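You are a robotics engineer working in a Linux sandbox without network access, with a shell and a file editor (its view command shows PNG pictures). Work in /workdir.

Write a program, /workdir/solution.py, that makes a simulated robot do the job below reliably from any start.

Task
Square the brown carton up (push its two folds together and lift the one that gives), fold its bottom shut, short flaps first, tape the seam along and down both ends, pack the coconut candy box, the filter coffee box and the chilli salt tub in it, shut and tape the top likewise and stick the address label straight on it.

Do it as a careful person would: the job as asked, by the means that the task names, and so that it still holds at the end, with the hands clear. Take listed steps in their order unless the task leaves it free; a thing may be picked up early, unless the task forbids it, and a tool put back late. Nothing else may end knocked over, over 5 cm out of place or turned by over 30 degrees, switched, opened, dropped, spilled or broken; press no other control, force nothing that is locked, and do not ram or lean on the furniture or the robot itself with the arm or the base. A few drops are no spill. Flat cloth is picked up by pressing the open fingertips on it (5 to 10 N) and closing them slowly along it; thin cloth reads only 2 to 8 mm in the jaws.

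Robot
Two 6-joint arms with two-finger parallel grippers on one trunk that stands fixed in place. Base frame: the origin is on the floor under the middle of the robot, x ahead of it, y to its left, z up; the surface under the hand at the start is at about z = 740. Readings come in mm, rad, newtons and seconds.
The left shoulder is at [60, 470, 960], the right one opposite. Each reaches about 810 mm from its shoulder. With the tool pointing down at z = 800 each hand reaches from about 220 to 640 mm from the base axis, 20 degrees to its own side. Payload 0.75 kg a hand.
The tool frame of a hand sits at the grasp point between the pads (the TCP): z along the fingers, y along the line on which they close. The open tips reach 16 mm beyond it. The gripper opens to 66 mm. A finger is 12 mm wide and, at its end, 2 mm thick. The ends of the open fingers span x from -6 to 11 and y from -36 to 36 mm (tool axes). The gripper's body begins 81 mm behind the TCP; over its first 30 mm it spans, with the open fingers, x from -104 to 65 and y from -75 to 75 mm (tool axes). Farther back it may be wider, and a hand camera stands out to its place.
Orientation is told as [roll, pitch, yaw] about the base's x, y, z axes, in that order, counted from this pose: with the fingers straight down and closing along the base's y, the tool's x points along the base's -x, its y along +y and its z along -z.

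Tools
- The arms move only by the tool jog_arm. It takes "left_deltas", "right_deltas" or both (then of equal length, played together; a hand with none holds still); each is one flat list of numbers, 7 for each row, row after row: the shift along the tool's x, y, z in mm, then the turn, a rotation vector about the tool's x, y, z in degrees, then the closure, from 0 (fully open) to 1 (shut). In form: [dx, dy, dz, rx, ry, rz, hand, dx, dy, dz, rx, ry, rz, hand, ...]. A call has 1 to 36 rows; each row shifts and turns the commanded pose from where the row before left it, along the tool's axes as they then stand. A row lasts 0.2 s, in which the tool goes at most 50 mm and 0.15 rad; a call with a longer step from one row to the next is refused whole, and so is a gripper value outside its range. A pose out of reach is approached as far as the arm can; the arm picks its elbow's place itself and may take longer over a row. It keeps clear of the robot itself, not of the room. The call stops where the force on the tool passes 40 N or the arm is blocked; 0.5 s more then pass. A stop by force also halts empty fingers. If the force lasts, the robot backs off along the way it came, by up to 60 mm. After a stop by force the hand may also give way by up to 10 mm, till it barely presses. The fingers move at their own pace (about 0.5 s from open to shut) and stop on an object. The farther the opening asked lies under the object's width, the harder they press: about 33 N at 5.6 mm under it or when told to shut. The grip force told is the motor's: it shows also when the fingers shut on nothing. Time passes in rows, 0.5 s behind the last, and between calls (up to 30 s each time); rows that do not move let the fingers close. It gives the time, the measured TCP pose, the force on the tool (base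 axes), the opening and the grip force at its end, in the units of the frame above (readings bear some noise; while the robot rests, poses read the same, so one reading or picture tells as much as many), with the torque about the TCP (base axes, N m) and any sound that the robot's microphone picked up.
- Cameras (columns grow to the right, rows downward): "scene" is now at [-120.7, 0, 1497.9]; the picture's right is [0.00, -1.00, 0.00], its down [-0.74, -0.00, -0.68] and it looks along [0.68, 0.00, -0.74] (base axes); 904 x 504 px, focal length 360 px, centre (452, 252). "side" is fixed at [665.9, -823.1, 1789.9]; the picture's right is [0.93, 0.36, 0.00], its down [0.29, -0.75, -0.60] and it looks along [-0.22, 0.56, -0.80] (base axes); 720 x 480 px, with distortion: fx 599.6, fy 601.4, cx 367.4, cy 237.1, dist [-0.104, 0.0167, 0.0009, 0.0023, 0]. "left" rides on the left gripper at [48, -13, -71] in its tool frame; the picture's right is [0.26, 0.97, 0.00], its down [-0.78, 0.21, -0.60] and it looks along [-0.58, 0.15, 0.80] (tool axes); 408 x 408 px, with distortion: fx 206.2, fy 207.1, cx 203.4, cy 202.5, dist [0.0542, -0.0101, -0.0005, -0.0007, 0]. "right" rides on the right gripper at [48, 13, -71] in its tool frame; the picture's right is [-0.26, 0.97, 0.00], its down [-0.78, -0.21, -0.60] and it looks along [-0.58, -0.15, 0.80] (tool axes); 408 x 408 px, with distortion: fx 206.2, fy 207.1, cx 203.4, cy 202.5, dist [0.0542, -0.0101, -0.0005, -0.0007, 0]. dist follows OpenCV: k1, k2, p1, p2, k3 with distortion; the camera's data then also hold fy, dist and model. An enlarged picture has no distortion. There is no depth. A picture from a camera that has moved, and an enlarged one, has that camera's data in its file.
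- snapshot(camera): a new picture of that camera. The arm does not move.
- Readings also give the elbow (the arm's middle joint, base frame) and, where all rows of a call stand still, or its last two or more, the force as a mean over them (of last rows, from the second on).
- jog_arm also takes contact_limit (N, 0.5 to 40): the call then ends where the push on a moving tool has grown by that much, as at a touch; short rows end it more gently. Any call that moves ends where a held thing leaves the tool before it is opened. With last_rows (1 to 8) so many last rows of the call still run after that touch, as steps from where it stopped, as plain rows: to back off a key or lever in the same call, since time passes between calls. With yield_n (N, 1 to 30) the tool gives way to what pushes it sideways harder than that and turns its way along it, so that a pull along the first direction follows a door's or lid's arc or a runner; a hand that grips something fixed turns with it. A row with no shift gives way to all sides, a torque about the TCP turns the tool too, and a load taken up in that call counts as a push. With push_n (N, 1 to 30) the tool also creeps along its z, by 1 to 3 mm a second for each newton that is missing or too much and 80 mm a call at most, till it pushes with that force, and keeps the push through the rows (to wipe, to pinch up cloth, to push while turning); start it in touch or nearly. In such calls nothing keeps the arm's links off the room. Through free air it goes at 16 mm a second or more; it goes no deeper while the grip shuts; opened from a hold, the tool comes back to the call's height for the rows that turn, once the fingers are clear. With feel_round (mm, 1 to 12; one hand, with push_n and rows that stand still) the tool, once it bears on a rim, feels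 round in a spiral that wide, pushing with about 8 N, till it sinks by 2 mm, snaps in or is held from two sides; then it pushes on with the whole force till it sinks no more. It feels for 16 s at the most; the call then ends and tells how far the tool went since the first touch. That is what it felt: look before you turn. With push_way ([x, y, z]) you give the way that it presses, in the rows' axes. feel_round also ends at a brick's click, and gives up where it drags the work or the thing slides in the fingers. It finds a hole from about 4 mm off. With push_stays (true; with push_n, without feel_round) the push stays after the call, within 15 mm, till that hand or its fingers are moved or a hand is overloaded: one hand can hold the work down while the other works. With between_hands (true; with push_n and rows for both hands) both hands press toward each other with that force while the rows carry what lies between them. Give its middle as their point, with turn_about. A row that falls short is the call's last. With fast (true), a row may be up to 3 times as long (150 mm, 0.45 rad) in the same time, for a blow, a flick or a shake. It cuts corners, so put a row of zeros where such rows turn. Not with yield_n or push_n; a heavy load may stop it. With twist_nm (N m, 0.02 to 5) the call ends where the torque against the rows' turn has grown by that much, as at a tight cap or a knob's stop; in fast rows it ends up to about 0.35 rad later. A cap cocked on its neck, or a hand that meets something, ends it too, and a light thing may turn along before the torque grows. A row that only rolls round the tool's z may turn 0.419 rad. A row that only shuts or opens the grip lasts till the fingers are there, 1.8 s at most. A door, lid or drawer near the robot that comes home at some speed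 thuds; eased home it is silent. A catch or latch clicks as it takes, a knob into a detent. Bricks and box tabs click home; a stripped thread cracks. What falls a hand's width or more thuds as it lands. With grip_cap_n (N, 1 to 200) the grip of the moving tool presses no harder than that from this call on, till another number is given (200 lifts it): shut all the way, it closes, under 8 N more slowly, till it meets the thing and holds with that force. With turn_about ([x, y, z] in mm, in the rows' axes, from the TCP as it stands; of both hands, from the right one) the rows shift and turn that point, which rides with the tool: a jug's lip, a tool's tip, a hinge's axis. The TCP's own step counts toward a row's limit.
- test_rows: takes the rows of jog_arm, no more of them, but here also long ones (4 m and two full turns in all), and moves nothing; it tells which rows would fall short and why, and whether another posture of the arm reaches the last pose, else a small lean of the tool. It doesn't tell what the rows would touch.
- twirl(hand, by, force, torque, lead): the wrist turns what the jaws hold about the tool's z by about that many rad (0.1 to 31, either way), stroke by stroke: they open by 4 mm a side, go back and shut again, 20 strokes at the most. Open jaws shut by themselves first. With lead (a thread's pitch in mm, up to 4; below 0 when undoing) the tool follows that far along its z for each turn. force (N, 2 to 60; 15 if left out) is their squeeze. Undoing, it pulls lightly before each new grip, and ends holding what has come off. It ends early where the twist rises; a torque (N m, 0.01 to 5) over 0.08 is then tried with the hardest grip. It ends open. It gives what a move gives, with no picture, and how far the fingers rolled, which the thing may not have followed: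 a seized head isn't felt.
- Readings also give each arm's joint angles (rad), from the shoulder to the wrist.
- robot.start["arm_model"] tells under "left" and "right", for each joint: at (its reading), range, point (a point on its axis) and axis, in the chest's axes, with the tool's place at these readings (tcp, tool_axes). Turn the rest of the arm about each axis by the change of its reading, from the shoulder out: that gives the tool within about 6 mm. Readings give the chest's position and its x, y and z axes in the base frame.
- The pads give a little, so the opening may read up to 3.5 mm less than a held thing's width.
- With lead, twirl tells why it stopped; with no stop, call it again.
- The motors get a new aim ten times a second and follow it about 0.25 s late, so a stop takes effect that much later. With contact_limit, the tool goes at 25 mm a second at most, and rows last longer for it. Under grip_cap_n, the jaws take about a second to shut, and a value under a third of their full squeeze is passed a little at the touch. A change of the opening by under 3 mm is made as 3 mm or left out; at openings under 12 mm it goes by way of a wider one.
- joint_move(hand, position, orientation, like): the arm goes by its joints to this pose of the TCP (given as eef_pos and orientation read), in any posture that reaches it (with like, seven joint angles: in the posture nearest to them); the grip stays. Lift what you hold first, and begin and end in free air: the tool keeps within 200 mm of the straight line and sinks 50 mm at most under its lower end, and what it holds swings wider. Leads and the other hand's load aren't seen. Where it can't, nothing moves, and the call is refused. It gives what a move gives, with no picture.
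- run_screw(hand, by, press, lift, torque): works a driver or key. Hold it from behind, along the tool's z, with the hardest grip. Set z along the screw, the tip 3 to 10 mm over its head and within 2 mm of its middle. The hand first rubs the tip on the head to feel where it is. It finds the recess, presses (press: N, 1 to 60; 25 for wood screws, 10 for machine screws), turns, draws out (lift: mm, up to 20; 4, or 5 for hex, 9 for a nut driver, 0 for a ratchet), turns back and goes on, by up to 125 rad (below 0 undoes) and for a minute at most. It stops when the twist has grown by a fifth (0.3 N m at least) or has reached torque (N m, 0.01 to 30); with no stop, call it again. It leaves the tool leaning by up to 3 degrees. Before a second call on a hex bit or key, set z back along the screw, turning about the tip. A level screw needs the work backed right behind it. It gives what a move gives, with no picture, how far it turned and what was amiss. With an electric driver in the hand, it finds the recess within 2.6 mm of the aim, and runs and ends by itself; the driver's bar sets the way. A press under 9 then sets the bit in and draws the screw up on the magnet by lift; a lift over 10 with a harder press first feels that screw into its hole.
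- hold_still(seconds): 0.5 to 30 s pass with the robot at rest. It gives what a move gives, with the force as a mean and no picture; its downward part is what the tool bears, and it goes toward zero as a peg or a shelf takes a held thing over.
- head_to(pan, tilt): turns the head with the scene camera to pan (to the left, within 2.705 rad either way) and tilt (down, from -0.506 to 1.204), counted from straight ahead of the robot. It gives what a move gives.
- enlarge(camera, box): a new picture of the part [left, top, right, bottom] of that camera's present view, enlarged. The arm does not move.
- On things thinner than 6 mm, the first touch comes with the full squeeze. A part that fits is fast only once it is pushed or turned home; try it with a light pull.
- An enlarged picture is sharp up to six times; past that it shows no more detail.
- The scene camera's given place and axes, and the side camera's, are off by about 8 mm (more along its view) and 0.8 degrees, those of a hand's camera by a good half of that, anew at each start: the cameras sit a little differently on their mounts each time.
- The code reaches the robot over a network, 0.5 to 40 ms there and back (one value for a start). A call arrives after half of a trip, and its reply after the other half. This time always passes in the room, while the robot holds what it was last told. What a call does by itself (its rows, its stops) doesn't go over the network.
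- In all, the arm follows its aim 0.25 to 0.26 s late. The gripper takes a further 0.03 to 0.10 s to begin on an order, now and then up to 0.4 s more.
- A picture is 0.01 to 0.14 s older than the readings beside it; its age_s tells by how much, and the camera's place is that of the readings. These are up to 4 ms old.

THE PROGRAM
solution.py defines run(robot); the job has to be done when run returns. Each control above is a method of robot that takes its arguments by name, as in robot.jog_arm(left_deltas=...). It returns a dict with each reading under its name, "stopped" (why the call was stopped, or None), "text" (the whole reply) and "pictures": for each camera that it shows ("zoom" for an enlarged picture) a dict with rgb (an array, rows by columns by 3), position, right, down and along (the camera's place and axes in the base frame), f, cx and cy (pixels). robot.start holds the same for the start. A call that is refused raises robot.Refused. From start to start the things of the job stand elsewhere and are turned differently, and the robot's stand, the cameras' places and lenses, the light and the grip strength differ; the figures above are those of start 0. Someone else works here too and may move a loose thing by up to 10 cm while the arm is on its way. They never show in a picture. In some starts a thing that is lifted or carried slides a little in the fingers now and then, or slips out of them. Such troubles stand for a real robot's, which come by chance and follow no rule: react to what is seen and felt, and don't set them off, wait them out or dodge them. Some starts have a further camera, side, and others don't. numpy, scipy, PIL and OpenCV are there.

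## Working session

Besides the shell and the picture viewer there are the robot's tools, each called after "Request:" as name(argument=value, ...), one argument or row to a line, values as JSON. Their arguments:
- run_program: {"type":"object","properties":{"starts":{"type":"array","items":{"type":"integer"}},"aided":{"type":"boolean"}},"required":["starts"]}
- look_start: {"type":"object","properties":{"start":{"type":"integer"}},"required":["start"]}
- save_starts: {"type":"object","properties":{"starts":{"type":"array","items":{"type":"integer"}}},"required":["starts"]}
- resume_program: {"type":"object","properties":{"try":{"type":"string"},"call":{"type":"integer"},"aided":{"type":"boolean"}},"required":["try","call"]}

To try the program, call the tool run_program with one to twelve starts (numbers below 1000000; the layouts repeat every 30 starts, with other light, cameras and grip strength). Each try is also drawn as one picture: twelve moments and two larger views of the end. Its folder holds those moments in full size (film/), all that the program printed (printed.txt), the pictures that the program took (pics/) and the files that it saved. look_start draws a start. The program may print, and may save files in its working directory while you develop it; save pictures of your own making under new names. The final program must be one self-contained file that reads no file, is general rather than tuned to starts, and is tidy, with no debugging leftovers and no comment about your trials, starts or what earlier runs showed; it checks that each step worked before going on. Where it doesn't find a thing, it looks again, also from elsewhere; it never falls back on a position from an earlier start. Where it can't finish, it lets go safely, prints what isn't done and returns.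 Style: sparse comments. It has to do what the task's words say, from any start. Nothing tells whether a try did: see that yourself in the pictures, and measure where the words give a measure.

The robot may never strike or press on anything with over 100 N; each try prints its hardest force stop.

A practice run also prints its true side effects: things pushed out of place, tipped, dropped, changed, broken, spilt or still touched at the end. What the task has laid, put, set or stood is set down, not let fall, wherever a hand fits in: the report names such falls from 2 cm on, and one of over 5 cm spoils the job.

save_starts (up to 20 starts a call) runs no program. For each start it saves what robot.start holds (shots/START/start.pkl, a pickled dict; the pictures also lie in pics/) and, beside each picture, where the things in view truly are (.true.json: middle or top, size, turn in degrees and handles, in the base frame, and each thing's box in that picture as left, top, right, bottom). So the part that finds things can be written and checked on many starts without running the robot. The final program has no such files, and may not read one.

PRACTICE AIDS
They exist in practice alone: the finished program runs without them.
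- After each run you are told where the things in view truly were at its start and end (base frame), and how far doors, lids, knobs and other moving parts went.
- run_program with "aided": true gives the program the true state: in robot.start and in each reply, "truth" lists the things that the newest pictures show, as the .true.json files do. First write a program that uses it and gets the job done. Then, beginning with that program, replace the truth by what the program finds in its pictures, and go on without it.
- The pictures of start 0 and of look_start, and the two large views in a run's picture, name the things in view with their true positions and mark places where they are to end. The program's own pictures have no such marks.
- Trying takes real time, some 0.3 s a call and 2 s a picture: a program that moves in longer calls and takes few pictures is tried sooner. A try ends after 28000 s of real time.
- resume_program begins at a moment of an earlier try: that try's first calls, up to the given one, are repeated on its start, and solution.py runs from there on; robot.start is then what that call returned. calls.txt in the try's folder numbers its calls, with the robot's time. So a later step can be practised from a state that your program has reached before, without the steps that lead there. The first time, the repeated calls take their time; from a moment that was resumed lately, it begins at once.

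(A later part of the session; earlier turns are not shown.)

Request:
run_program(
  starts=[21,1,5,12,14,18,23,28],
  aided=true,
)

```text
start 21: the program ran to its end; ended at 584 s after 456 calls; force stops 0; side effects: none; picture: runs/105_start21/film.png
truly, at the start (base frame, mm): brown carton middle [450.0, -120.0, 742.0], turned -90.0 degrees; coconut candy box middle [370.0, 60.0, 757.0], turned 0.0 degrees; brown carton inside top [405.0, -120.0, 823.0], turned -90.0 degrees; filter coffee box middle [360.0, 145.0, 760.0], turned 0.0 degrees; chilli salt tub middle [314.0, 313.0, 763.0], turned 159.0 degrees; address label middle [555.0, 160.0, 815.0], turned -90.0 degrees; brown carton left bottom flap middle [363.0, -90.0, 748.0], turned to 0.0 degrees (shut 90.0, open 0.0); brown carton front bottom flap middle [359.0, -120.0, 742.0], turned to 0.0 degrees (shut 90.0, open 0.0); brown carton back bottom flap middle [359.0, -280.0, 751.0], turned to 0.0 degrees (shut 90.0, open 0.0); brown carton left wall middle [450.0, -90.0, 748.0], turned to 2.0 degrees (shut 90.0, open 0.0); brown carton right bottom flap middle [363.0, -310.0, 745.0], turned to -0.0 degrees (shut 90.0, open 0.0); brown carton back wall middle [450.0, -280.0, 751.0], turned to 178.0 degrees (shut 90.0, open 0.0); brown carton right wall middle [450.0, -310.0, 745.0], turned to 2.0 degrees (shut 90.0, open 0.0); label feeder middle [581.0, 160.0, 777.0], turned -90.0 degrees; brown carton left top flap middle [537.0, -90.0, 748.0], turned to 0.0 degrees (shut 90.0, open 0.0); brown carton front top flap middle [541.0, -120.0, 742.0], turned to 0.0 degrees (shut 90.0, open 0.0)
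truly, at the end (base frame, mm): brown carton middle [283.0, -218.0, 871.0], turned -88.0 degrees; coconut candy box middle [370.0, 60.0, 757.0], turned 0.0 degrees; brown carton inside top [364.0, -214.0, 916.0], turned -88.0 degrees; filter coffee box middle [360.0, 145.0, 760.0], turned 0.0 degrees; chilli salt tub middle [314.0, 313.0, 763.0], turned 159.0 degrees; address label middle [555.0, 160.0, 815.0], turned -90.0 degrees; brown carton left wall middle [360.0, -103.0, 871.0], turned to 89.7 degrees (shut 90.0, open 0.0); brown carton right wall middle [369.0, -326.0, 871.0], turned to 89.7 degrees (shut 90.0, open 0.0); brown carton left bottom flap middle [361.0, -143.0, 918.0], turned to 90.0 degrees (shut 90.0, open 0.0); brown carton right bottom flap middle [367.0, -286.0, 917.0], turned to 91.6 degrees (shut 90.0, open 0.0); brown carton left top flap middle [360.0, -103.0, 784.0], turned to 0.0 degrees (shut 90.0, open 0.0); brown carton right top flap middle [369.0, -326.0, 784.0], turned to 0.3 degrees (shut 90.0, open 0.0); brown carton front bottom flap middle [323.0, -216.0, 922.0], turned to 90.3 degrees (shut 90.0, open 0.0); brown carton back bottom flap middle [406.0, -213.0, 922.0], turned to 90.3 degrees (shut 90.0, open 0.0); brown carton back wall middle [446.0, -211.0, 871.0], turned to 90.3 degrees (shut 90.0, open 0.0); red tape gun middle [477.0, -533.0, 769.0], turned 9.0 degrees
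truly, parts that move: brown carton left bottom flap turns from 90 (shut) to 0 (open) degrees: 0 at the start, 0 to 105.9 on the way, 90 at the end; brown carton front bottom flap turns from 90 (shut) to 0 (open) degrees: 0 at the start, -1.5 to 90.3 on the way, 90.3 at the end; brown carton back bottom flap turns from 90 (shut) to 0 (open) degrees: 0 at the start, -1.4 to 90.5 on the way, 90.3 at the end; brown carton left wall turns from 90 (shut) to 0 (open) degrees: 2 at the start, 2 to 135 on the way, 89.7 at the end; brown carton right bottom flap turns from 90 (shut) to 0 (open) degrees: -0 at the start, -0 to 154.7 on the way, 91.6 at the end; brown carton back wall turns from 90 (shut) to 0 (open) degrees: 178 at the start, 45 to 178 on the way, 90.3 at the end; brown carton right wall turns from 90 (shut) to 0 (open) degrees: 2 at the start, 2 to 135 on the way, 89.7 at the end; brown carton left top flap turns from 90 (shut) to 0 (open) degrees: 0 at the start, 0 to 0 on the way, 0 at the end
Trouble taping the bottom: the tape gun is not seen in the hand.
While letting go: the tape gun has slipped out of the fingers

start 1: the program ran to its end; ended at 474 s after 372 calls; force stops 0; side effects: none; picture: runs/105_start1/film.png
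truly, at the start (base frame, mm): brown carton middle [400.0, -120.0, 742.0], turned -90.0 degrees; coconut candy box middle [414.0, 44.0, 757.0], turned -22.0 degrees; brown carton inside top [355.0, -120.0, 823.0], turned -90.0 degrees; filter coffee box middle [310.0, 145.0, 760.0], turned 0.0 degrees; chilli salt tub middle [352.0, 266.0, 763.0], turned 110.0 degrees; address label middle [505.0, 160.0, 815.0], turned -90.0 degrees; label feeder middle [531.0, 160.0, 777.0], turned -90.0 degrees; brown carton back wall middle [400.0, -280.0, 751.0], turned to 178.0 degrees (shut 90.0, open 0.0); brown carton back bottom flap middle [309.0, -280.0, 751.0], turned to 0.0 degrees (shut 90.0, open 0.0); brown carton left wall middle [400.0, -90.0, 748.0], turned to 2.0 degrees (shut 90.0, open 0.0); brown carton front bottom flap middle [309.0, -120.0, 742.0], turned to 0.0 degrees (shut 90.0, open 0.0); brown carton left bottom flap middle [313.0, -90.0, 748.0], turned to 0.0 degrees (shut 90.0, open 0.0); brown carton right wall middle [400.0, -310.0, 745.0], turned to 2.0 degrees (shut 90.0, open 0.0); brown carton right bottom flap middle [313.0, -310.0, 745.0], turned to -0.0 degrees (shut 90.0, open 0.0); brown carton back top flap middle [491.0, -280.0, 751.0], turned to 0.0 degrees (shut 90.0, open 0.0); brown carton front top flap middle [491.0, -120.0, 742.0], turned to 0.0 degrees (shut 90.0, open 0.0)
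truly, at the end (base frame, mm): brown carton middle [288.0, -213.0, 871.0], turned -91.0 degrees; coconut candy box middle [414.0, 44.0, 757.0], turned -22.0 degrees; brown carton inside top [369.0, -215.0, 916.0], turned -91.0 degrees; filter coffee box middle [310.0, 145.0, 760.0], turned 0.0 degrees; chilli salt tub middle [352.0, 266.0, 763.0], turned 110.0 degrees; address label middle [505.0, 160.0, 815.0], turned -90.0 degrees; brown carton right wall middle [368.0, -327.0, 871.0], turned to 89.9 degrees (shut 90.0, open 0.0); brown carton left wall middle [371.0, -103.0, 871.0], turned to 89.9 degrees (shut 90.0, open 0.0); brown carton right bottom flap middle [368.0, -286.0, 916.0], turned to 92.8 degrees (shut 90.0, open 0.0); brown carton left bottom flap middle [371.0, -144.0, 918.0], turned to 90.0 degrees (shut 90.0, open 0.0); brown carton left top flap middle [371.0, -103.0, 784.0], turned to -0.0 degrees (shut 90.0, open 0.0); brown carton right top flap middle [367.0, -327.0, 784.0], turned to -0.0 degrees (shut 90.0, open 0.0); brown carton front bottom flap middle [328.0, -214.0, 922.0], turned to 90.3 degrees (shut 90.0, open 0.0); brown carton back bottom flap middle [411.0, -216.0, 922.0], turned to 90.3 degrees (shut 90.0, open 0.0); red tape gun middle [420.0, -531.0, 769.0], turned 10.0 degrees; brown carton back wall middle [451.0, -216.0, 871.0], turned to 90.1 degrees (shut 90.0, open 0.0)
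truly, parts that move: brown carton back wall turns from 90 (shut) to 0 (open) degrees: 178 at the start, 45 to 178 on the way, 90.1 at the end; brown carton back bottom flap turns from 90 (shut) to 0 (open) degrees: 0 at the start, 0 to 90.6 on the way, 90.3 at the end; brown carton left wall turns from 90 (shut) to 0 (open) degrees: 2 at the start, 2 to 135 on the way, 89.9 at the end; brown carton front bottom flap turns from 90 (shut) to 0 (open) degrees: 0 at the start, 0 to 90.3 on the way, 90.3 at the end; brown carton left bottom flap turns from 90 (shut) to 0 (open) degrees: 0 at the start, 0 to 107.4 on the way, 90 at the end; brown carton right wall turns from 90 (shut) to 0 (open) degrees: 2 at the start, 2 to 135 on the way, 89.9 at the end; brown carton right bottom flap turns from 90 (shut) to 0 (open) degrees: -0 at the start, -0 to 155.2 on the way, 92.8 at the end; brown carton back top flap turns from 90 (shut) to 0 (open) degrees: 0 at the start, -0.2 to 2.3 on the way, 0.9 at the end
Trouble taping the bottom: the tape gun has slipped out of the fingers.

start 5: the program ran to its end; ended at 398 s after 323 calls; force stops 0; side effects: none; picture: runs/105_start5/film.png
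truly, at the start (base frame, mm): brown carton middle [465.0, -88.0, 742.0], turned -93.0 degrees; coconut candy box middle [389.0, 104.0, 757.0], turned 87.0 degrees; brown carton inside top [421.0, -85.0, 823.0], turned -93.0 degrees; filter coffee box middle [293.0, 67.0, 760.0], turned 53.0 degrees; chilli salt tub middle [404.0, 270.0, 763.0], turned -19.0 degrees; address label middle [520.0, 193.0, 815.0], turned -67.0 degrees; label feeder middle [544.0, 204.0, 777.0], turned -67.0 degrees; brown carton front bottom flap middle [374.0, -82.0, 742.0], turned to 0.0 degrees (shut 90.0, open 0.0); brown carton left bottom flap middle [380.0, -53.0, 748.0], turned to 0.0 degrees (shut 90.0, open 0.0); brown carton back bottom flap middle [365.0, -242.0, 751.0], turned to 0.0 degrees (shut 90.0, open 0.0); brown carton right bottom flap middle [368.0, -272.0, 745.0], turned to -0.0 degrees (shut 90.0, open 0.0); brown carton left wall middle [467.0, -57.0, 748.0], turned to 2.0 degrees (shut 90.0, open 0.0); brown carton back wall middle [457.0, -247.0, 751.0], turned to 178.0 degrees (shut 90.0, open 0.0); brown carton right wall middle [455.0, -277.0, 745.0], turned to 2.0 degrees (shut 90.0, open 0.0); brown carton left top flap middle [554.0, -62.0, 748.0], turned to 0.0 degrees (shut 90.0, open 0.0); brown carton front top flap middle [557.0, -93.0, 742.0], turned to 0.0 degrees (shut 90.0, open 0.0)
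truly, at the end (base frame, mm): brown carton middle [283.0, -208.0, 871.0], turned -94.0 degrees; coconut candy box middle [389.0, 109.0, 757.0], turned 89.0 degrees; brown carton inside top [364.0, -214.0, 916.0], turned -94.0 degrees; filter coffee box middle [292.0, 68.0, 760.0], turned 53.0 degrees; chilli salt tub middle [404.0, 270.0, 763.0], turned -19.0 degrees; address label middle [520.0, 193.0, 815.0], turned -67.0 degrees; brown carton left wall middle [372.0, -100.0, 871.0], turned to 91.5 degrees (shut 90.0, open 0.0); brown carton right wall middle [357.0, -323.0, 871.0], turned to 91.5 degrees (shut 90.0, open 0.0); brown carton left bottom flap middle [371.0, -141.0, 918.0], turned to 90.0 degrees (shut 90.0, open 0.0); brown carton right bottom flap middle [359.0, -283.0, 917.0], turned to 92.1 degrees (shut 90.0, open 0.0); brown carton left top flap middle [372.0, -100.0, 784.0], turned to -0.0 degrees (shut 90.0, open 0.0); brown carton right top flap middle [357.0, -323.0, 784.0], turned to 0.0 degrees (shut 90.0, open 0.0); brown carton back bottom flap middle [406.0, -213.0, 922.0], turned to 89.9 degrees (shut 90.0, open 0.0); brown carton front bottom flap middle [323.0, -211.0, 922.0], turned to 90.3 degrees (shut 90.0, open 0.0); brown carton back wall middle [446.0, -215.0, 871.0], turned to 88.5 degrees (shut 90.0, open 0.0); brown carton back top flap middle [447.0, -215.0, 780.0], turned to -0.5 degrees (shut 90.0, open 0.0)
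truly, parts that move: brown carton front bottom flap turns from 90 (shut) to 0 (open) degrees: 0 at the start, 0 to 90.3 on the way, 90.3 at the end; brown carton left bottom flap turns from 90 (shut) to 0 (open) degrees: 0 at the start, 0 to 105.7 on the way, 90 at the end; brown carton back bottom flap turns from 90 (shut) to 0 (open) degrees: 0 at the start, 0 to 90.8 on the way, 89.9 at the end; brown carton right bottom flap turns from 90 (shut) to 0 (open) degrees: -0 at the start, -0 to 153.9 on the way, 92.1 at the end; brown carton left wall turns from 90 (shut) to 0 (open) degrees: 2 at the start, 2 to 135 on the way, 91.5 at the end; brown carton back wall turns from 90 (shut) to 0 (open) degrees: 178 at the start, 45 to 178 on the way, 88.5 at the end; brown carton right wall turns from 90 (shut) to 0 (open) degrees: 2 at the start, 2 to 135 on the way, 91.5 at the end; brown carton left top flap turns from 90 (shut) to 0 (open) degrees: 0 at the start, 0 to 0 on the way, -0 at the end

start 12: the program ran to its end; ended at 569 s after 440 calls; force stops 0; side effects: none; picture: runs/105_start12/film.png
truly, at the start (base frame, mm): brown carton middle [400.0, -120.0, 742.0], turned -90.0 degrees; coconut candy box middle [320.0, 60.0, 757.0], turned 0.0 degrees; brown carton inside top [355.0, -120.0, 823.0], turned -90.0 degrees; filter coffee box middle [437.0, 260.0, 760.0], turned 0.0 degrees; chilli salt tub middle [282.0, 302.0, 763.0], turned 103.0 degrees; address label middle [505.0, 160.0, 815.0], turned -90.0 degrees; brown carton left bottom flap middle [313.0, -90.0, 748.0], turned to 0.0 degrees (shut 90.0, open 0.0); brown carton front bottom flap middle [309.0, -120.0, 742.0], turned to 0.0 degrees (shut 90.0, open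 0.0); brown carton left wall middle [400.0, -90.0, 748.0], turned to 2.0 degrees (shut 90.0, open 0.0); label feeder middle [531.0, 160.0, 777.0], turned -90.0 degrees; brown carton back bottom flap middle [309.0, -280.0, 751.0], turned to 0.0 degrees (shut 90.0, open 0.0); brown carton left top flap middle [487.0, -90.0, 748.0], turned to 0.0 degrees (shut 90.0, open 0.0); brown carton front top flap middle [491.0, -120.0, 742.0], turned to 0.0 degrees (shut 90.0, open 0.0); brown carton back wall middle [400.0, -280.0, 751.0], turned to 178.0 degrees (shut 90.0, open 0.0); brown carton right bottom flap middle [313.0, -310.0, 745.0], turned to -0.0 degrees (shut 90.0, open 0.0); brown carton right wall middle [400.0, -310.0, 745.0], turned to 2.0 degrees (shut 90.0, open 0.0)
truly, at the end (base frame, mm): brown carton middle [278.0, -224.0, 871.0], turned -91.0 degrees; coconut candy box middle [320.0, 60.0, 757.0], turned 0.0 degrees; brown carton inside top [360.0, -225.0, 916.0], turned -91.0 degrees; filter coffee box middle [437.0, 260.0, 760.0], turned 0.0 degrees; chilli salt tub middle [282.0, 302.0, 763.0], turned 103.0 degrees; address label middle [505.0, 160.0, 815.0], turned -90.0 degrees; brown carton left wall middle [362.0, -113.0, 871.0], turned to 90.7 degrees (shut 90.0, open 0.0); brown carton right wall middle [358.0, -336.0, 871.0], turned to 90.7 degrees (shut 90.0, open 0.0); brown carton left bottom flap middle [362.0, -153.0, 918.0], turned to 90.0 degrees (shut 90.0, open 0.0); brown carton right bottom flap middle [358.0, -295.0, 918.0], turned to 90.1 degrees (shut 90.0, open 0.0); brown carton left top flap middle [362.0, -113.0, 784.0], turned to 0.2 degrees (shut 90.0, open 0.0); brown carton right top flap middle [357.0, -335.0,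 784.0], turned to 1.3 degrees (shut 90.0, open 0.0); brown carton back bottom flap middle [401.0, -224.0, 922.0], turned to 90.3 degrees (shut 90.0, open 0.0); brown carton front bottom flap middle [319.0, -225.0, 922.0], turned to 90.3 degrees (shut 90.0, open 0.0); red tape gun middle [431.0, -537.0, 769.0], turned 10.0 degrees; brown carton back wall middle [442.0, -225.0, 871.0], turned to 89.3 degrees (shut 90.0, open 0.0)
truly, parts that move: brown carton left bottom flap turns from 90 (shut) to 0 (open) degrees: 0 at the start, 0 to 107.4 on the way, 90 at the end; brown carton front bottom flap turns from 90 (shut) to 0 (open) degrees: 0 at the start, 0 to 90.3 on the way, 90.3 at the end; brown carton left wall turns from 90 (shut) to 0 (open) degrees: 2 at the start, 2 to 135 on the way, 90.7 at the end; brown carton back bottom flap turns from 90 (shut) to 0 (open) degrees: 0 at the start, 0 to 90.4 on the way, 90.3 at the end; brown carton left top flap turns from 90 (shut) to 0 (open) degrees: 0 at the start, 0 to 0.2 on the way, 0.2 at the end; brown carton front top flap turns from 90 (shut) to 0 (open) degrees: 0 at the start, -0.9 to 3.4 on the way, 0.6 at the end; brown carton back wall turns from 90 (shut) to 0 (open) degrees: 178 at the start, 45 to 178 on the way, 89.3 at the end; brown carton right bottom flap turns from 90 (shut) to 0 (open) degrees: -0 at the start, -0 to 153.1 on the way, 90.1 at the end
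Trouble taping the bottom: the tape gun has slipped out of the fingers.
While letting go: a pose is out of reach
While letting go: a pose is out of reach
While letting go: a pose is out of reach

start 14: the program ran to its end; ended at 560 s after 474 calls; force stops 0; side effects: none; picture: runs/105_start14/film.png
truly, at the start (base frame, mm): brown carton middle [400.0, -70.0, 742.0], turned -90.0 degrees; coconut candy box middle [340.0, 151.0, 757.0], turned -47.0 degrees; brown carton inside top [355.0, -70.0, 823.0], turned -90.0 degrees; filter coffee box middle [300.0, 336.0, 760.0], turned 100.0 degrees; chilli salt tub middle [428.0, 280.0, 763.0], turned 5.0 degrees; address label middle [505.0, 210.0, 815.0], turned -90.0 degrees; brown carton left bottom flap middle [313.0, -40.0, 748.0], turned to 0.0 degrees (shut 90.0, open 0.0); brown carton front bottom flap middle [309.0, -70.0, 742.0], turned to 0.0 degrees (shut 90.0, open 0.0); brown carton left wall middle [400.0, -40.0, 748.0], turned to 2.0 degrees (shut 90.0, open 0.0); brown carton back bottom flap middle [309.0, -230.0, 751.0], turned to 0.0 degrees (shut 90.0, open 0.0); brown carton back wall middle [400.0, -230.0, 751.0], turned to 178.0 degrees (shut 90.0, open 0.0); brown carton right bottom flap middle [313.0, -260.0, 745.0], turned to -0.0 degrees (shut 90.0, open 0.0); brown carton left top flap middle [487.0, -40.0, 748.0], turned to 0.0 degrees (shut 90.0, open 0.0); brown carton front top flap middle [491.0, -70.0, 742.0], turned to 0.0 degrees (shut 90.0, open 0.0); brown carton right wall middle [400.0, -260.0, 745.0], turned to 2.0 degrees (shut 90.0, open 0.0); brown carton back top flap middle [491.0, -230.0, 751.0], turned to 0.0 degrees (shut 90.0,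 open 0.0)
truly, at the end (base frame, mm): brown carton middle [284.0, -219.0, 871.0], turned -92.0 degrees; coconut candy box middle [340.0, 152.0, 757.0], turned -47.0 degrees; brown carton inside top [366.0, -221.0, 916.0], turned -92.0 degrees; filter coffee box middle [300.0, 336.0, 760.0], turned 100.0 degrees; chilli salt tub middle [428.0, 280.0, 763.0], turned 5.0 degrees; address label middle [505.0, 210.0, 815.0], turned -90.0 degrees; brown carton right wall middle [363.0, -332.0, 871.0], turned to 90.9 degrees (shut 90.0, open 0.0); brown carton left wall middle [369.0, -108.0, 871.0], turned to 90.9 degrees (shut 90.0, open 0.0); brown carton left bottom flap middle [369.0, -149.0, 918.0], turned to 90.1 degrees (shut 90.0, open 0.0); brown carton right bottom flap middle [363.0, -291.0, 914.0], turned to 96.5 degrees (shut 90.0, open 0.0); brown carton right top flap middle [363.0, -331.0, 784.0], turned to 1.4 degrees (shut 90.0, open 0.0); brown carton left top flap middle [369.0, -108.0, 784.0], turned to -0.0 degrees (shut 90.0, open 0.0); red tape gun middle [419.0, -486.0, 769.0], turned 11.0 degrees; brown carton back bottom flap middle [407.0, -220.0, 922.0], turned to 90.3 degrees (shut 90.0, open 0.0); brown carton front bottom flap middle [325.0, -220.0, 922.0], turned to 90.3 degrees (shut 90.0, open 0.0); brown carton back wall middle [448.0, -221.0, 871.0], turned to 89.1 degrees (shut 90.0, open 0.0)
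truly, parts that move: brown carton left bottom flap turns from 90 (shut) to 0 (open) degrees: 0 at the start, 0 to 105.8 on the way, 90.1 at the end; brown carton front bottom flap turns from 90 (shut) to 0 (open) degrees: 0 at the start, 0 to 90.3 on the way, 90.3 at the end; brown carton left wall turns from 90 (shut) to 0 (open) degrees: 2 at the start, 2 to 135 on the way, 90.9 at the end; brown carton back bottom flap turns from 90 (shut) to 0 (open) degrees: 0 at the start, 0 to 90.7 on the way, 90.3 at the end; brown carton back wall turns from 90 (shut) to 0 (open) degrees: 178 at the start, 45 to 178 on the way, 89.1 at the end; brown carton right bottom flap turns from 90 (shut) to 0 (open) degrees: -0 at the start, -0 to 160.5 on the way, 96.5 at the end; brown carton left top flap turns from 90 (shut) to 0 (open) degrees: 0 at the start, 0 to 0 on the way, -0 at the end; brown carton front top flap turns from 90 (shut) to 0 (open) degrees: 0 at the start, -0.7 to 1.4 on the way, 0.1 at the end
Trouble taping the bottom: the tape gun has slipped out of the fingers.
Trouble taping the bottom: the tape gun is not seen.
Trouble taping the bottom: the tape gun is not seen.
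Trouble taping the bottom: the tape gun is not seen.

start 18: the program ran to its end; ended at 396 s after 401 calls; force stops 0; side effects: none; picture: runs/105_start18/film.png
truly, at the start (base frame, mm): brown carton middle [450.0, -20.0, 742.0], turned -90.0 degrees; coconut candy box middle [326.0, 271.0, 757.0], turned -58.0 degrees; brown carton inside top [405.0, -20.0, 823.0], turned -90.0 degrees; filter coffee box middle [436.0, 320.0, 760.0], turned 79.0 degrees; chilli salt tub middle [445.0, 226.0, 763.0], turned -90.0 degrees; address label middle [555.0, 260.0, 815.0], turned -90.0 degrees; brown carton left bottom flap middle [363.0, 10.0, 748.0], turned to 0.0 degrees (shut 90.0, open 0.0); brown carton front bottom flap middle [359.0, -20.0, 742.0], turned to 0.0 degrees (shut 90.0, open 0.0); brown carton left wall middle [450.0, 10.0, 748.0], turned to 2.0 degrees (shut 90.0, open 0.0); brown carton back bottom flap middle [359.0, -180.0, 751.0], turned to 0.0 degrees (shut 90.0, open 0.0); label feeder middle [581.0, 260.0, 777.0], turned -90.0 degrees; brown carton back wall middle [450.0, -180.0, 751.0], turned to 178.0 degrees (shut 90.0, open 0.0); brown carton right bottom flap middle [363.0, -210.0, 745.0], turned to -0.0 degrees (shut 90.0, open 0.0); brown carton left top flap middle [537.0, 10.0, 748.0], turned to 0.0 degrees (shut 90.0, open 0.0); brown carton front top flap middle [541.0, -20.0, 742.0], turned to 0.0 degrees (shut 90.0, open 0.0); brown carton right wall middle [450.0, -210.0, 745.0], turned to 2.0 degrees (shut 90.0, open 0.0)
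truly, at the end (base frame, mm): brown carton middle [282.0, -220.0, 871.0], turned -94.0 degrees; coconut candy box middle [327.0, 274.0, 757.0], turned -55.0 degrees; brown carton inside top [363.0, -225.0, 916.0], turned -94.0 degrees; filter coffee box middle [436.0, 320.0, 760.0], turned 79.0 degrees; chilli salt tub middle [445.0, 226.0, 763.0], turned -90.0 degrees; address label middle [555.0, 260.0, 815.0], turned -90.0 degrees; brown carton right bottom flap middle [359.0, -297.0, 915.0], turned to 95.3 degrees (shut 90.0, open 0.0); brown carton right wall middle [356.0, -337.0, 871.0], turned to 89.8 degrees (shut 90.0, open 0.0); brown carton front bottom flap middle [322.0, -223.0, 922.0], turned to 90.3 degrees (shut 90.0, open 0.0); brown carton back bottom flap middle [404.0, -228.0, 922.0], turned to 90.2 degrees (shut 90.0, open 0.0); brown carton right top flap middle [356.0, -337.0, 784.0], turned to 0.1 degrees (shut 90.0, open 0.0); brown carton back wall middle [445.0, -231.0, 871.0], turned to 90.2 degrees (shut 90.0, open 0.0); brown carton left bottom flap middle [368.0, -155.0, 918.0], turned to 90.0 degrees (shut 90.0, open 0.0)
truly, parts that move: brown carton left bottom flap turns from 90 (shut) to 0 (open) degrees: 0 at the start, 0 to 109 on the way, 90 at the end; brown carton front bottom flap turns from 90 (shut) to 0 (open) degrees: 0 at the start, 0 to 90.3 on the way, 90.3 at the end; brown carton left wall turns from 90 (shut) to 0 (open) degrees: 2 at the start, 2 to 135 on the way, 89.8 at the end; brown carton back bottom flap turns from 90 (shut) to 0 (open) degrees: 0 at the start, 0 to 90.6 on the way, 90.2 at the end; brown carton back wall turns from 90 (shut) to 0 (open) degrees: 178 at the start, 45 to 178 on the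 way, 90.2 at the end; brown carton right bottom flap turns from 90 (shut) to 0 (open) degrees: -0 at the start, -0 to 159.5 on the way, 95.3 at the end; brown carton left top flap turns from 90 (shut) to 0 (open) degrees: 0 at the start, -0.1 to 0 on the way, -0.1 at the end; brown carton front top flap turns from 90 (shut) to 0 (open) degrees: 0 at the start, -2 to 1.3 on the way, 0.4 at the end
Trouble taping the bottom: the tape gun has slipped out of the fingers.
Trouble taping the bottom: the tape gun is not seen.
Trouble taping the bottom: the tape gun is not seen.
Trouble taping the bottom: the tape gun is not seen.
Trouble taping the bottom: the tape gun is not seen.
Trouble taping the bottom: the tape gun is not seen.
Not done: taping the bottom, turning the carton upright, packing the goods, folding the top shut, taping the top, sticking the label on.

start 23: the program ran to its end; ended at 465 s after 402 calls; force stops 0; side effects: none; picture: runs/105_start23/film.png
truly, at the start (base frame, mm): brown carton middle [450.0, -70.0, 742.0], turned -90.0 degrees; coconut candy box middle [398.0, 339.0, 757.0], turned 107.0 degrees; brown carton inside top [405.0, -70.0, 823.0], turned -90.0 degrees; filter coffee box middle [340.0, 221.0, 760.0], turned 6.0 degrees; chilli salt tub middle [476.0, 118.0, 763.0], turned -91.0 degrees; address label middle [555.0, 210.0, 815.0], turned -90.0 degrees; brown carton left bottom flap middle [363.0, -40.0, 748.0], turned to 0.0 degrees (shut 90.0, open 0.0); brown carton front bottom flap middle [359.0, -70.0, 742.0], turned to 0.0 degrees (shut 90.0, open 0.0); brown carton left wall middle [450.0, -40.0, 748.0], turned to 2.0 degrees (shut 90.0, open 0.0); brown carton back bottom flap middle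 [359.0, -230.0, 751.0], turned to 0.0 degrees (shut 90.0, open 0.0); label feeder middle [581.0, 210.0, 777.0], turned -90.0 degrees; brown carton right bottom flap middle [363.0, -260.0, 745.0], turned to -0.0 degrees (shut 90.0, open 0.0); brown carton back wall middle [450.0, -230.0, 751.0], turned to 178.0 degrees (shut 90.0, open 0.0); brown carton left top flap middle [537.0, -40.0, 748.0], turned to 0.0 degrees (shut 90.0, open 0.0); brown carton right wall middle [450.0, -260.0, 745.0], turned to 2.0 degrees (shut 90.0, open 0.0); brown carton front top flap middle [541.0, -70.0, 742.0], turned to 0.0 degrees (shut 90.0, open 0.0)
truly, at the end (base frame, mm): brown carton middle [287.0, -217.0, 871.0], turned -92.0 degrees; coconut candy box middle [396.0, 343.0, 757.0], turned 109.0 degrees; brown carton inside top [369.0, -219.0, 916.0], turned -92.0 degrees; filter coffee box middle [340.0, 221.0, 760.0], turned 6.0 degrees; chilli salt tub middle [532.0, 122.0, 763.0], turned -61.0 degrees; address label middle [555.0, 210.0, 815.0], turned -90.0 degrees; brown carton right bottom flap middle [366.0, -288.0, 914.0], turned to 95.5 degrees (shut 90.0, open 0.0); brown carton right wall middle [366.0, -329.0, 871.0], turned to 91.4 degrees (shut 90.0, open 0.0); brown carton front bottom flap middle [328.0, -218.0, 922.0], turned to 90.3 degrees (shut 90.0, open 0.0); brown carton back bottom flap middle [410.0, -216.0, 922.0], turned to 90.3 degrees (shut 90.0, open 0.0); brown carton right top flap middle [366.0, -329.0, 784.0], turned to 0.0 degrees (shut 90.0, open 0.0); brown carton back wall middle [451.0, -217.0, 871.0], turned to 88.6 degrees (shut 90.0, open 0.0); brown carton left bottom flap middle [372.0, -146.0, 918.0], turned to 90.0 degrees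 (shut 90.0, open 0.0)
truly, parts that move: brown carton left bottom flap turns from 90 (shut) to 0 (open) degrees: 0 at the start, 0 to 108.6 on the way, 90 at the end; brown carton front bottom flap turns from 90 (shut) to 0 (open) degrees: 0 at the start, 0 to 90.3 on the way, 90.3 at the end; brown carton left wall turns from 90 (shut) to 0 (open) degrees: 2 at the start, 2 to 135 on the way, 91.4 at the end; brown carton back bottom flap turns from 90 (shut) to 0 (open) degrees: 0 at the start, 0 to 90.8 on the way, 90.3 at the end; brown carton right bottom flap turns from 90 (shut) to 0 (open) degrees: -0 at the start, -0 to 159 on the way, 95.5 at the end; brown carton back wall turns from 90 (shut) to 0 (open) degrees: 178 at the start, 45 to 178 on the way, 88.6 at the end; brown carton left top flap turns from 90 (shut) to 0 (open) degrees: 0 at the start, 0 to 0 on the way, -0 at the end; brown carton right wall turns from 90 (shut) to 0 (open) degrees: 2 at the start, 2 to 135 on the way, 91.4 at the end
Trouble taping the bottom: the tape gun has slipped out of the fingers.
Trouble taping the bottom: the tape gun is not seen.
Trouble taping the bottom: the tape gun is not seen.
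Trouble taping the bottom: the tape gun is not seen.
Trouble taping the bottom: the tape gun is not seen.
Trouble taping the bottom: the tape gun is not seen.
Not done: taping the bottom, turning the carton upright, packing the goods, folding the top shut, taping the top, sticking the label on.

start 28: the program ran to its end; ended at 720 s after 582 calls; force stops 0; side effects: none; picture: runs/105_start28/film.png
truly, at the start (base frame, mm): brown carton middle [366.0, -124.0, 742.0], turned -75.0 degrees; coconut candy box middle [431.0, 154.0, 757.0], turned 10.0 degrees; brown carton inside top [323.0, -135.0, 823.0], turned -75.0 degrees; filter coffee box middle [427.0, 369.0, 760.0], turned -156.0 degrees; chilli salt tub middle [576.0, 68.0, 763.0], turned 114.0 degrees; address label middle [542.0, 268.0, 815.0], turned -91.0 degrees; label feeder middle [568.0, 267.0, 777.0], turned -91.0 degrees; brown carton left bottom flap middle [274.0, -117.0, 748.0], turned to 0.0 degrees (shut 90.0, open 0.0); brown carton left wall middle [358.0, -95.0, 748.0], turned to 2.0 degrees (shut 90.0, open 0.0); brown carton front bottom flap middle [277.0, -147.0, 742.0], turned to 0.0 degrees (shut 90.0, open 0.0); brown carton left top flap middle [443.0, -73.0, 748.0], turned to 0.0 degrees (shut 90.0, open 0.0); brown carton back bottom flap middle [318.0, -302.0, 751.0], turned to 0.0 degrees (shut 90.0, open 0.0); brown carton back wall middle [406.0, -279.0, 751.0], turned to 178.0 degrees (shut 90.0, open 0.0); brown carton front top flap middle [454.0, -101.0, 742.0], turned to 0.0 degrees (shut 90.0, open 0.0); brown carton right bottom flap middle [329.0, -330.0, 745.0], turned to -0.0 degrees (shut 90.0, open 0.0); brown carton back top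 flap middle [494.0, -256.0, 751.0], turned to 0.0 degrees (shut 90.0, open 0.0)
truly, at the end (base frame, mm): brown carton middle [298.0, -207.0, 871.0], turned -93.0 degrees; coconut candy box middle [431.0, 154.0, 757.0], turned 10.0 degrees; brown carton inside top [380.0, -211.0, 915.0], turned -93.0 degrees; filter coffee box middle [427.0, 369.0, 760.0], turned -156.0 degrees; chilli salt tub middle [576.0, 68.0, 763.0], turned 114.0 degrees; address label middle [542.0, 268.0, 815.0], turned -91.0 degrees; brown carton left wall middle [385.0, -98.0, 871.0], turned to 91.0 degrees (shut 90.0, open 0.0); brown carton right wall middle [375.0, -321.0, 871.0], turned to 91.0 degrees (shut 90.0, open 0.0); brown carton left bottom flap middle [384.0, -138.0, 918.0], turned to 90.0 degrees (shut 90.0, open 0.0); brown carton right bottom flap middle [376.0, -280.0, 915.0], turned to 93.8 degrees (shut 90.0, open 0.0); brown carton left top flap middle [385.0, -98.0, 783.0], turned to 0.5 degrees (shut 90.0, open 0.0); brown carton right top flap middle [374.0, -321.0, 783.0], turned to 0.0 degrees (shut 90.0, open 0.0); brown carton back bottom flap middle [421.0, -210.0, 922.0], turned to 90.0 degrees (shut 90.0, open 0.0); brown carton front bottom flap middle [339.0, -209.0, 921.0], turned to 90.3 degrees (shut 90.0, open 0.0); brown carton back wall middle [462.0, -212.0, 871.0], turned to 89.0 degrees (shut 90.0, open 0.0); red tape gun middle [507.0, -489.0, 769.0], turned 3.0 degrees
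truly, parts that move: brown carton left bottom flap turns from 90 (shut) to 0 (open) degrees: 0 at the start, 0 to 106.8 on the way, 90 at the end; brown carton left wall turns from 90 (shut) to 0 (open) degrees: 2 at the start, 2 to 135 on the way, 91 at the end; brown carton front bottom flap turns from 90 (shut) to 0 (open) degrees: 0 at the start, 0 to 90.4 on the way, 90.3 at the end; brown carton left top flap turns from 90 (shut) to 0 (open) degrees: 0 at the start, 0 to 0.5 on the way, 0.5 at the end; brown carton back bottom flap turns from 90 (shut) to 0 (open) degrees: 0 at the start, 0 to 90.7 on the way, 90 at the end; brown carton back wall turns from 90 (shut) to 0 (open) degrees: 178 at the start, 45 to 178 on the way, 89 at the end; brown carton front top flap turns from 90 (shut) to 0 (open) degrees: 0 at the start, -19.1 to 2 on the way, -8.5 at the end; brown carton right bottom flap turns from 90 (shut) to 0 (open) degrees: -0 at the start, -0 to 157.1 on the way, 93.8 at the end
Trouble taping the bottom: the tape gun is not back in its place.
Trouble taping the bottom: the tape does not cover the seam and both ends.
Trouble taping the bottom: the tape does not cover the seam and both ends.
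```

```bash
cd /workdir && for s in 12 14 18 23 28; do echo == $s; grep -E "DROP|TRUE|HOOK|gun room|FAILED|back \[|STOP|lay |SHORT|While" runs/105_start$s/log.txt | cut -c1-200 | head -14; done; python3 - <<'E'
from PIL import Image
import glob,numpy as np
ims=[]
for s in (14,18,23):
    f=sorted(glob.glob(f'runs/105_start{s}/none*c.png'))[0]; ims.append(Image.open(f).convert('RGB').resize((600,336)))
    f=sorted(glob.glob(f'runs/105_start{s}/pics/*_zoom.png'))
    f=[x for x in f if Image.open(x).size[0]==Image.open(x).size[1]]; ims.append(Image.open(f[-1 if s!=14 else -3]).convert('RGB').resize((336,336)))
Image.fromarray(np.vstack([np.hstack(ims[i:i+2]) for i in (0,2,4)])).save('v/m.png')
E
```

```text
== 12
STOP 184 stopped in row 1 (right hand): the held thing left the tool; the commanded pose is now the measured one
STOP 185 stopped in row 4 (right hand): the held thing left the tool; the commanded pose is now the measured one
STOP 186 stopped in row 1 (right hand): the held thing left the tool; the commanded pose is now the measured one
gun room 15 1 [0 0 1]
DROP at [363 -325 982]
  FAILED call 256 t 332 l [3 1 1] F[0 -1 26] w0 r [1 3 6] F[-8 -13 -9] w0 ['snap', 'thud, thud'] | true [360 -204 871] 1.0 tilt 90 wall 90.7 bot [90, 90, 90, 90] top [1, 0, 3, 0] ['tape:1773', 'run_ta
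SHORT 260 : row 12 (row 12: the arm would meet the other arm; short by 11.0 mm and 0.0 rad)
While letting go: a pose is out of reach
SHORT 261 : row 1 (row 1: the arm would meet the other arm; short by 31.0 mm and 0.052 rad)
While letting go: a pose is out of reach
SHORT 262 : row 1 (row 1: the arm would meet the other arm; short by 14.0 mm and 0.017 rad)
While letting go: a pose is out of reach
TRUE 286 [454 -351 769] yaw -158 up [0 0 1] seen (array([8, 6, 0]), 0)
gun room 15 0.21 [0 0 1]
== 14
STOP 185 stopped in row 2 (right hand): the held thing left the tool; the commanded pose is now the measured one
gun room 15 1 [0 0 1]
DROP at [425 -500 1030]
  FAILED call 228 t 293 l [2 0 2] F[1 -2 21] w66 r [2 1 5] F[-8 0 -4] w0 | true [365 -222 871] -2.0 tilt 90 wall 91.4 bot [90, 90, 90, 96] top [0, 0, 1, 0] ['tape:1770', 'take_gun:1612', 'go:279']
TRUE 257 [387 -386 767] yaw 5 up [0.07 -0.02 -1] seen None
  FAILED call 258 t 321 l [5 -1 -11] F[2 0 0] w66 r [2 1 -4] F[5 1 5] w66 | true [365 -220 871] -2.0 tilt 90 wall 91.0 bot [52, 88, 53, 96] top [1, 0, 1, 2] ['tape:1766', 'return_gun:1649', 'take_gun:
TRUE 283 [387 -386 767] yaw 5 up [0.07 -0.02 -1] seen None
  FAILED call 284 t 341 l [5 -1 -10] F[2 0 1] w66 r [3 1 -3] F[6 2 5] w66 | true [365 -220 871] -2.0 tilt 90 wall 91.0 bot [52, 88, 53, 96] top [1, 0, 1, 2] ['tape:1766', 'return_gun:1649', 'take_gun:
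TRUE 309 [387 -386 767] yaw 5 up [0.07 -0.02 -1] seen None
  FAILED call 310 t 360 l [4 0 -10] F[1 0 0] w66 r [2 1 -4] F[6 0 5] w66 | true [365 -220 871] -2.0 tilt 90 wall 91.0 bot [52, 88, 53, 96] top [1, 0, 1, 2] ['tape:1766', 'return_gun:1649', 'take_gun:1
TRUE 330 [387 -386 767] yaw 5 up [0.07 -0.02 -1] seen (array([2, 4, 4]), 4)
gun room 15 -2.15 [0 0 -1]
TRUE 340 [388 -463 767] yaw 2 up [0.07 -0.02 -1] seen (array([2, 5, 4]), 4)
gun room 0 1 [0 0 -1]
== 18
gun room 15 1 [0 0 1]
DROP at [371 -123 956]
  FAILED call 264 t 329 l [7 4 0] F[-1 8 23] w0 r [-3 0 1] F[0 1 4] w0 | true [363 -226 871] -4.0 tilt 90 wall 89.8 bot [90, 90, 90, 95] top [1, 0, 0, 0] ['tape:1773', 'run_tape:1733', 'stroke:1678']
TRUE 293 none None
  FAILED call 294 t 350 l [4 -1 -11] F[5 -1 3] w0 r [3 2 -3] F[6 1 5] w66 | true [363 -226 871] -4.0 tilt 90 wall 89.8 bot [90, 90, 90, 95] top [1, 0, 0, 0] ['tape:1766', 'return_gun:1649', 'take_gun:
TRUE 319 none None
  FAILED call 320 t 361 l [4 0 -11] F[4 -1 2] w0 r [3 2 -3] F[6 1 6] w66 | true [363 -226 871] -4.0 tilt 90 wall 89.8 bot [90, 90, 90, 95] top [1, 0, 0, 0] ['tape:1766', 'return_gun:1649', 'take_gun:1
TRUE 345 none None
  FAILED call 346 t 373 l [4 0 -11] F[2 0 2] w0 r [4 0 -3] F[6 2 5] w66 | true [363 -226 871] -4.0 tilt 90 wall 89.8 bot [90, 90, 90, 95] top [1, 0, 0, 0] ['tape:1766', 'return_gun:1649', 'take_gun:15
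TRUE 371 none None
  FAILED call 372 t 384 l [4 0 -10] F[1 0 0] w0 r [3 2 -4] F[6 1 5] w66 | true [363 -226 871] -4.0 tilt 90 wall 89.8 bot [90, 90, 90, 95] top [1, 0, 0, 0] ['tape:1766', 'return_gun:1649', 'take_gun:15
TRUE 397 none None
  FAILED call 398 t 395 l [4 0 -11] F[1 0 0] w0 r [3 2 -4] F[6 1 5] w66 | true [363 -226 871] -4.0 tilt 90 wall 89.8 bot [90, 90, 90, 95] top [1, 0, 0, 0] ['tape:1766', 'return_gun:1649', 'take_gun:15
== 23
STOP 187 stopped in row 3 (right hand): the held thing left the tool; the commanded pose is now the measured one
gun room 15 1 [0 0 1]
DROP at [364 -124 904]
  FAILED call 265 t 332 l [8 4 -1] F[1 -1 25] w0 r [4 2 6] F[-6 -12 -11] w0 | true [369 -217 871] -2.0 tilt 90 wall 91.4 bot [90, 90, 90, 96] top [0, 0, 0, 0] ['tape:1773', 'run_tape:1731', 'stroke:16
SHORT 271 : row 3 (row 3: the arm is stretched; short by 3.0 mm and 0.0 rad)
TRUE 294 none None
  FAILED call 295 t 366 l [4 -1 -10] F[2 0 1] w0 r [2 1 -3] F[6 0 5] w66 | true [370 -217 871] -2.0 tilt 90 wall 91.4 bot [90, 90, 90, 96] top [0, 0, 0, 0] ['tape:1766', 'return_gun:1649', 'take_gun:1
TRUE 320 none None
  FAILED call 321 t 390 l [3 0 -9] F[1 0 -1] w0 r [3 2 -4] F[6 0 6] w66 | true [370 -217 871] -2.0 tilt 90 wall 91.4 bot [90, 90, 90, 96] top [0, 0, 0, 0] ['tape:1766', 'return_gun:1649', 'take_gun:15
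TRUE 346 none None
  FAILED call 347 t 415 l [3 0 -10] F[1 -1 1] w0 r [2 0 -3] F[6 0 6] w66 | true [370 -217 871] -2.0 tilt 90 wall 91.4 bot [90, 90, 90, 96] top [0, 0, 0, 0] ['tape:1766', 'return_gun:1649', 'take_gun:1
TRUE 372 none None
  FAILED call 373 t 439 l [3 0 -9] F[0 0 0] w0 r [3 1 -4] F[6 0 5] w66 | true [370 -217 871] -2.0 tilt 90 wall 91.4 bot [90, 90, 90, 96] top [0, 0, 0, 0] ['tape:1766', 'return_gun:1649', 'take_gun:159
TRUE 398 none None
== 28
STOP 186 stopped in row 3 (right hand): the held thing left the tool; the commanded pose is now the measured one
STOP 187 stopped in row 2 (right hand): the held thing left the tool; the commanded pose is now the measured one
gun room 15 1 [0 0 1]
DROP at [365 -172 970]
back [45.12 2.95 0] -1.0
  FAILED call 322 t 407 l [4 0 -9] F[4 0 4] w0 r [-1 -2 0] F[-1 -1 -5] w50 | true [378 -214 871] -2.0 tilt 90 wall 91.1 bot [90, 90, 90, 94] top [7, 0, -6, 0] ['tape:1775', 'put_gun_back:1641']
TRUE 333 none [552.7 -487.2 769]
gun room 15 1 [0 0 1]
back [-3.321 -0.7819 0] -1.0
  FAILED call 370 t 464 l [0 -1 0] F[2 -1 4] w66 r [-1 0 -1] F[2 0 3] w66 | true [378 -214 871] -2.0 tilt 90 wall 91.1 bot [90, 90, 90, 94] top [7, 0, -6, 0] ['tape:1778']
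gun room 15 1 [0 0 1]
back [0.7952 -1.417 0] -1.0
  FAILED call 473 t 588 l [0 -1 -1] F[2 -2 4] w66 r [2 0 1] F[2 0 3] w66 | true [378 -212 871] -3.0 tilt 90 wall 91.0 bot [90, 90, 90, 94] top [8, 0, -8, 0] ['tape:1778']
gun room 15 1 [0 0 1]Traceback (most recent call last):
  File "<stdin>", line 5, in <module>
IndexError: list index out of range
```

View /workdir/v/m.png

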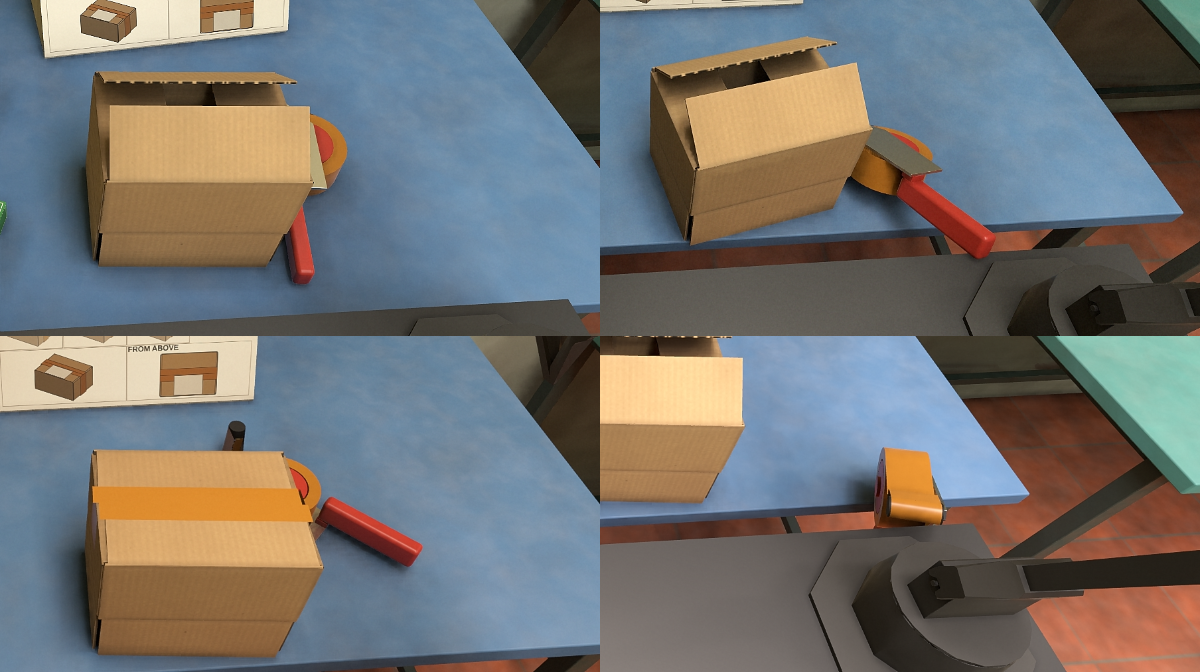

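```bash
cd /workdir && python3 - <<'E'
from PIL import Image
import glob,numpy as np
ims=[]
for s in (14,18,23):
    f=sorted(glob.glob(f'runs/105_start{s}/fail*c.png'))[1]; ims.append(Image.open(f).convert('RGB').resize((600,336)))
    f=sorted(glob.glob(f'runs/105_start{s}/pics/*_zoom.png'))
    f=[x for x in f if Image.open(x).size[0]==Image.open(x).size[1]]; ims.append(Image.open(f[-1 if s!=14 else -3]).convert('RGB').resize((336,336)))
Image.fromarray(np.vstack([np.hstack(ims[i:i+2]) for i in (0,2,4)])).save('v/m.png')
E
```

```text
(no output)
```

View /workdir/v/m.png

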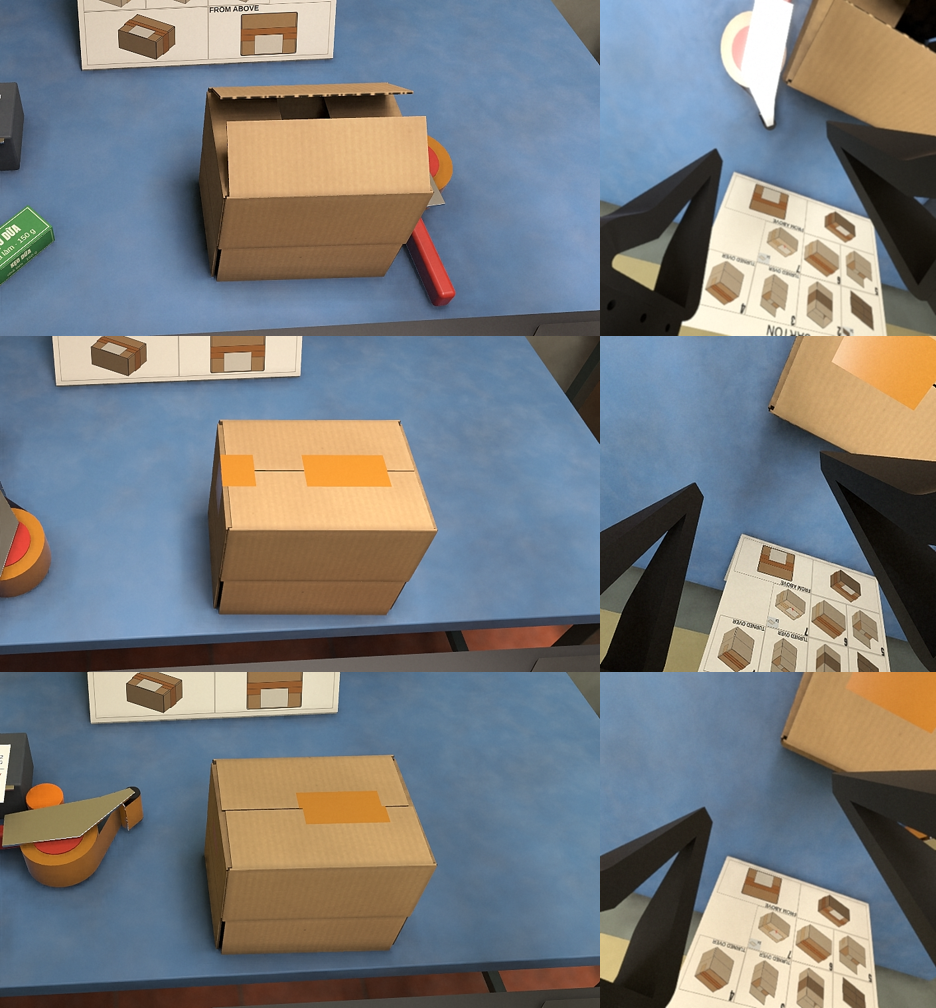

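```bash
cd /workdir && for d in runs/0[6-9]*_start* runs/10*_start*; do if grep -qs "tape gun has slipped\|not seen in the hand" $d/printed.txt && ! grep -qs "DROP" $d/log.txt; then echo "$d $(grep -A1 -m1 'tape gun has slipped\|not seen in the hand' $d/log.txt 2>/dev/null | grep -o "\['[a-z_]*:.*" | tail -1) | $(grep -m1 'tape gun' $d/printed.txt | cut -c1-70) | $(tail -1 $d/printed.txt | cut -c1-40)"; fi; done; ls -d runs/0[6-9]*_start* runs/10*_start* | wc -l
```

```text
runs/087_start34 ['take_gun:1397', 'see_held_gun:1354', 'find_held_gun:1345'] | Trouble taping the bottom: the tape gun is not seen in the hand. | Not done: taping the bottom, turning the
runs/087_start57 ['take_gun:1397', 'see_held_gun:1354', 'find_held_gun:1345'] | Trouble taping the bottom: the tape gun is not seen in the hand. | The carton is packed, taped and labelled
runs/089_start35 ['take_gun:1407', 'see_held_gun:1362'] | Trouble taping the bottom: the tape gun has slipped out of the fingers | Not done: taping the bottom, turning the
runs/089_start38 ['take_gun:1407', 'see_held_gun:1362'] | Trouble taping the top: the tape gun has slipped out of the fingers. | The carton is packed, taped and labelled
runs/092_start145  | Trouble taping the bottom: the tape gun has slipped out of the fingers | The carton is packed, taped and labelled
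runs/098_start174  | Trouble taping the top: the tape gun has slipped out of the fingers. | Not done: taping the top, sticking the l
runs/098_start179  | Trouble taping the bottom: the tape gun has slipped out of the fingers | Not done: taping the bottom, turning the
runs/101_start12 ['put_gun_back:1614', 'go:279', 'play:397'] | Trouble taping the bottom: the tape gun has slipped out of the fingers | Not done: taping the top, sticking the l
runs/103_start190  | Trouble taping the bottom: the tape gun has slipped out of the fingers | Not done: taping the bottom, turning the
runs/104_start21 ['run_tape:1735', 'stroke:1676', 'go:279'] | Trouble taping the bottom: the tape gun has slipped out of the fingers | Not done: taping the bottom, turning the
193
```

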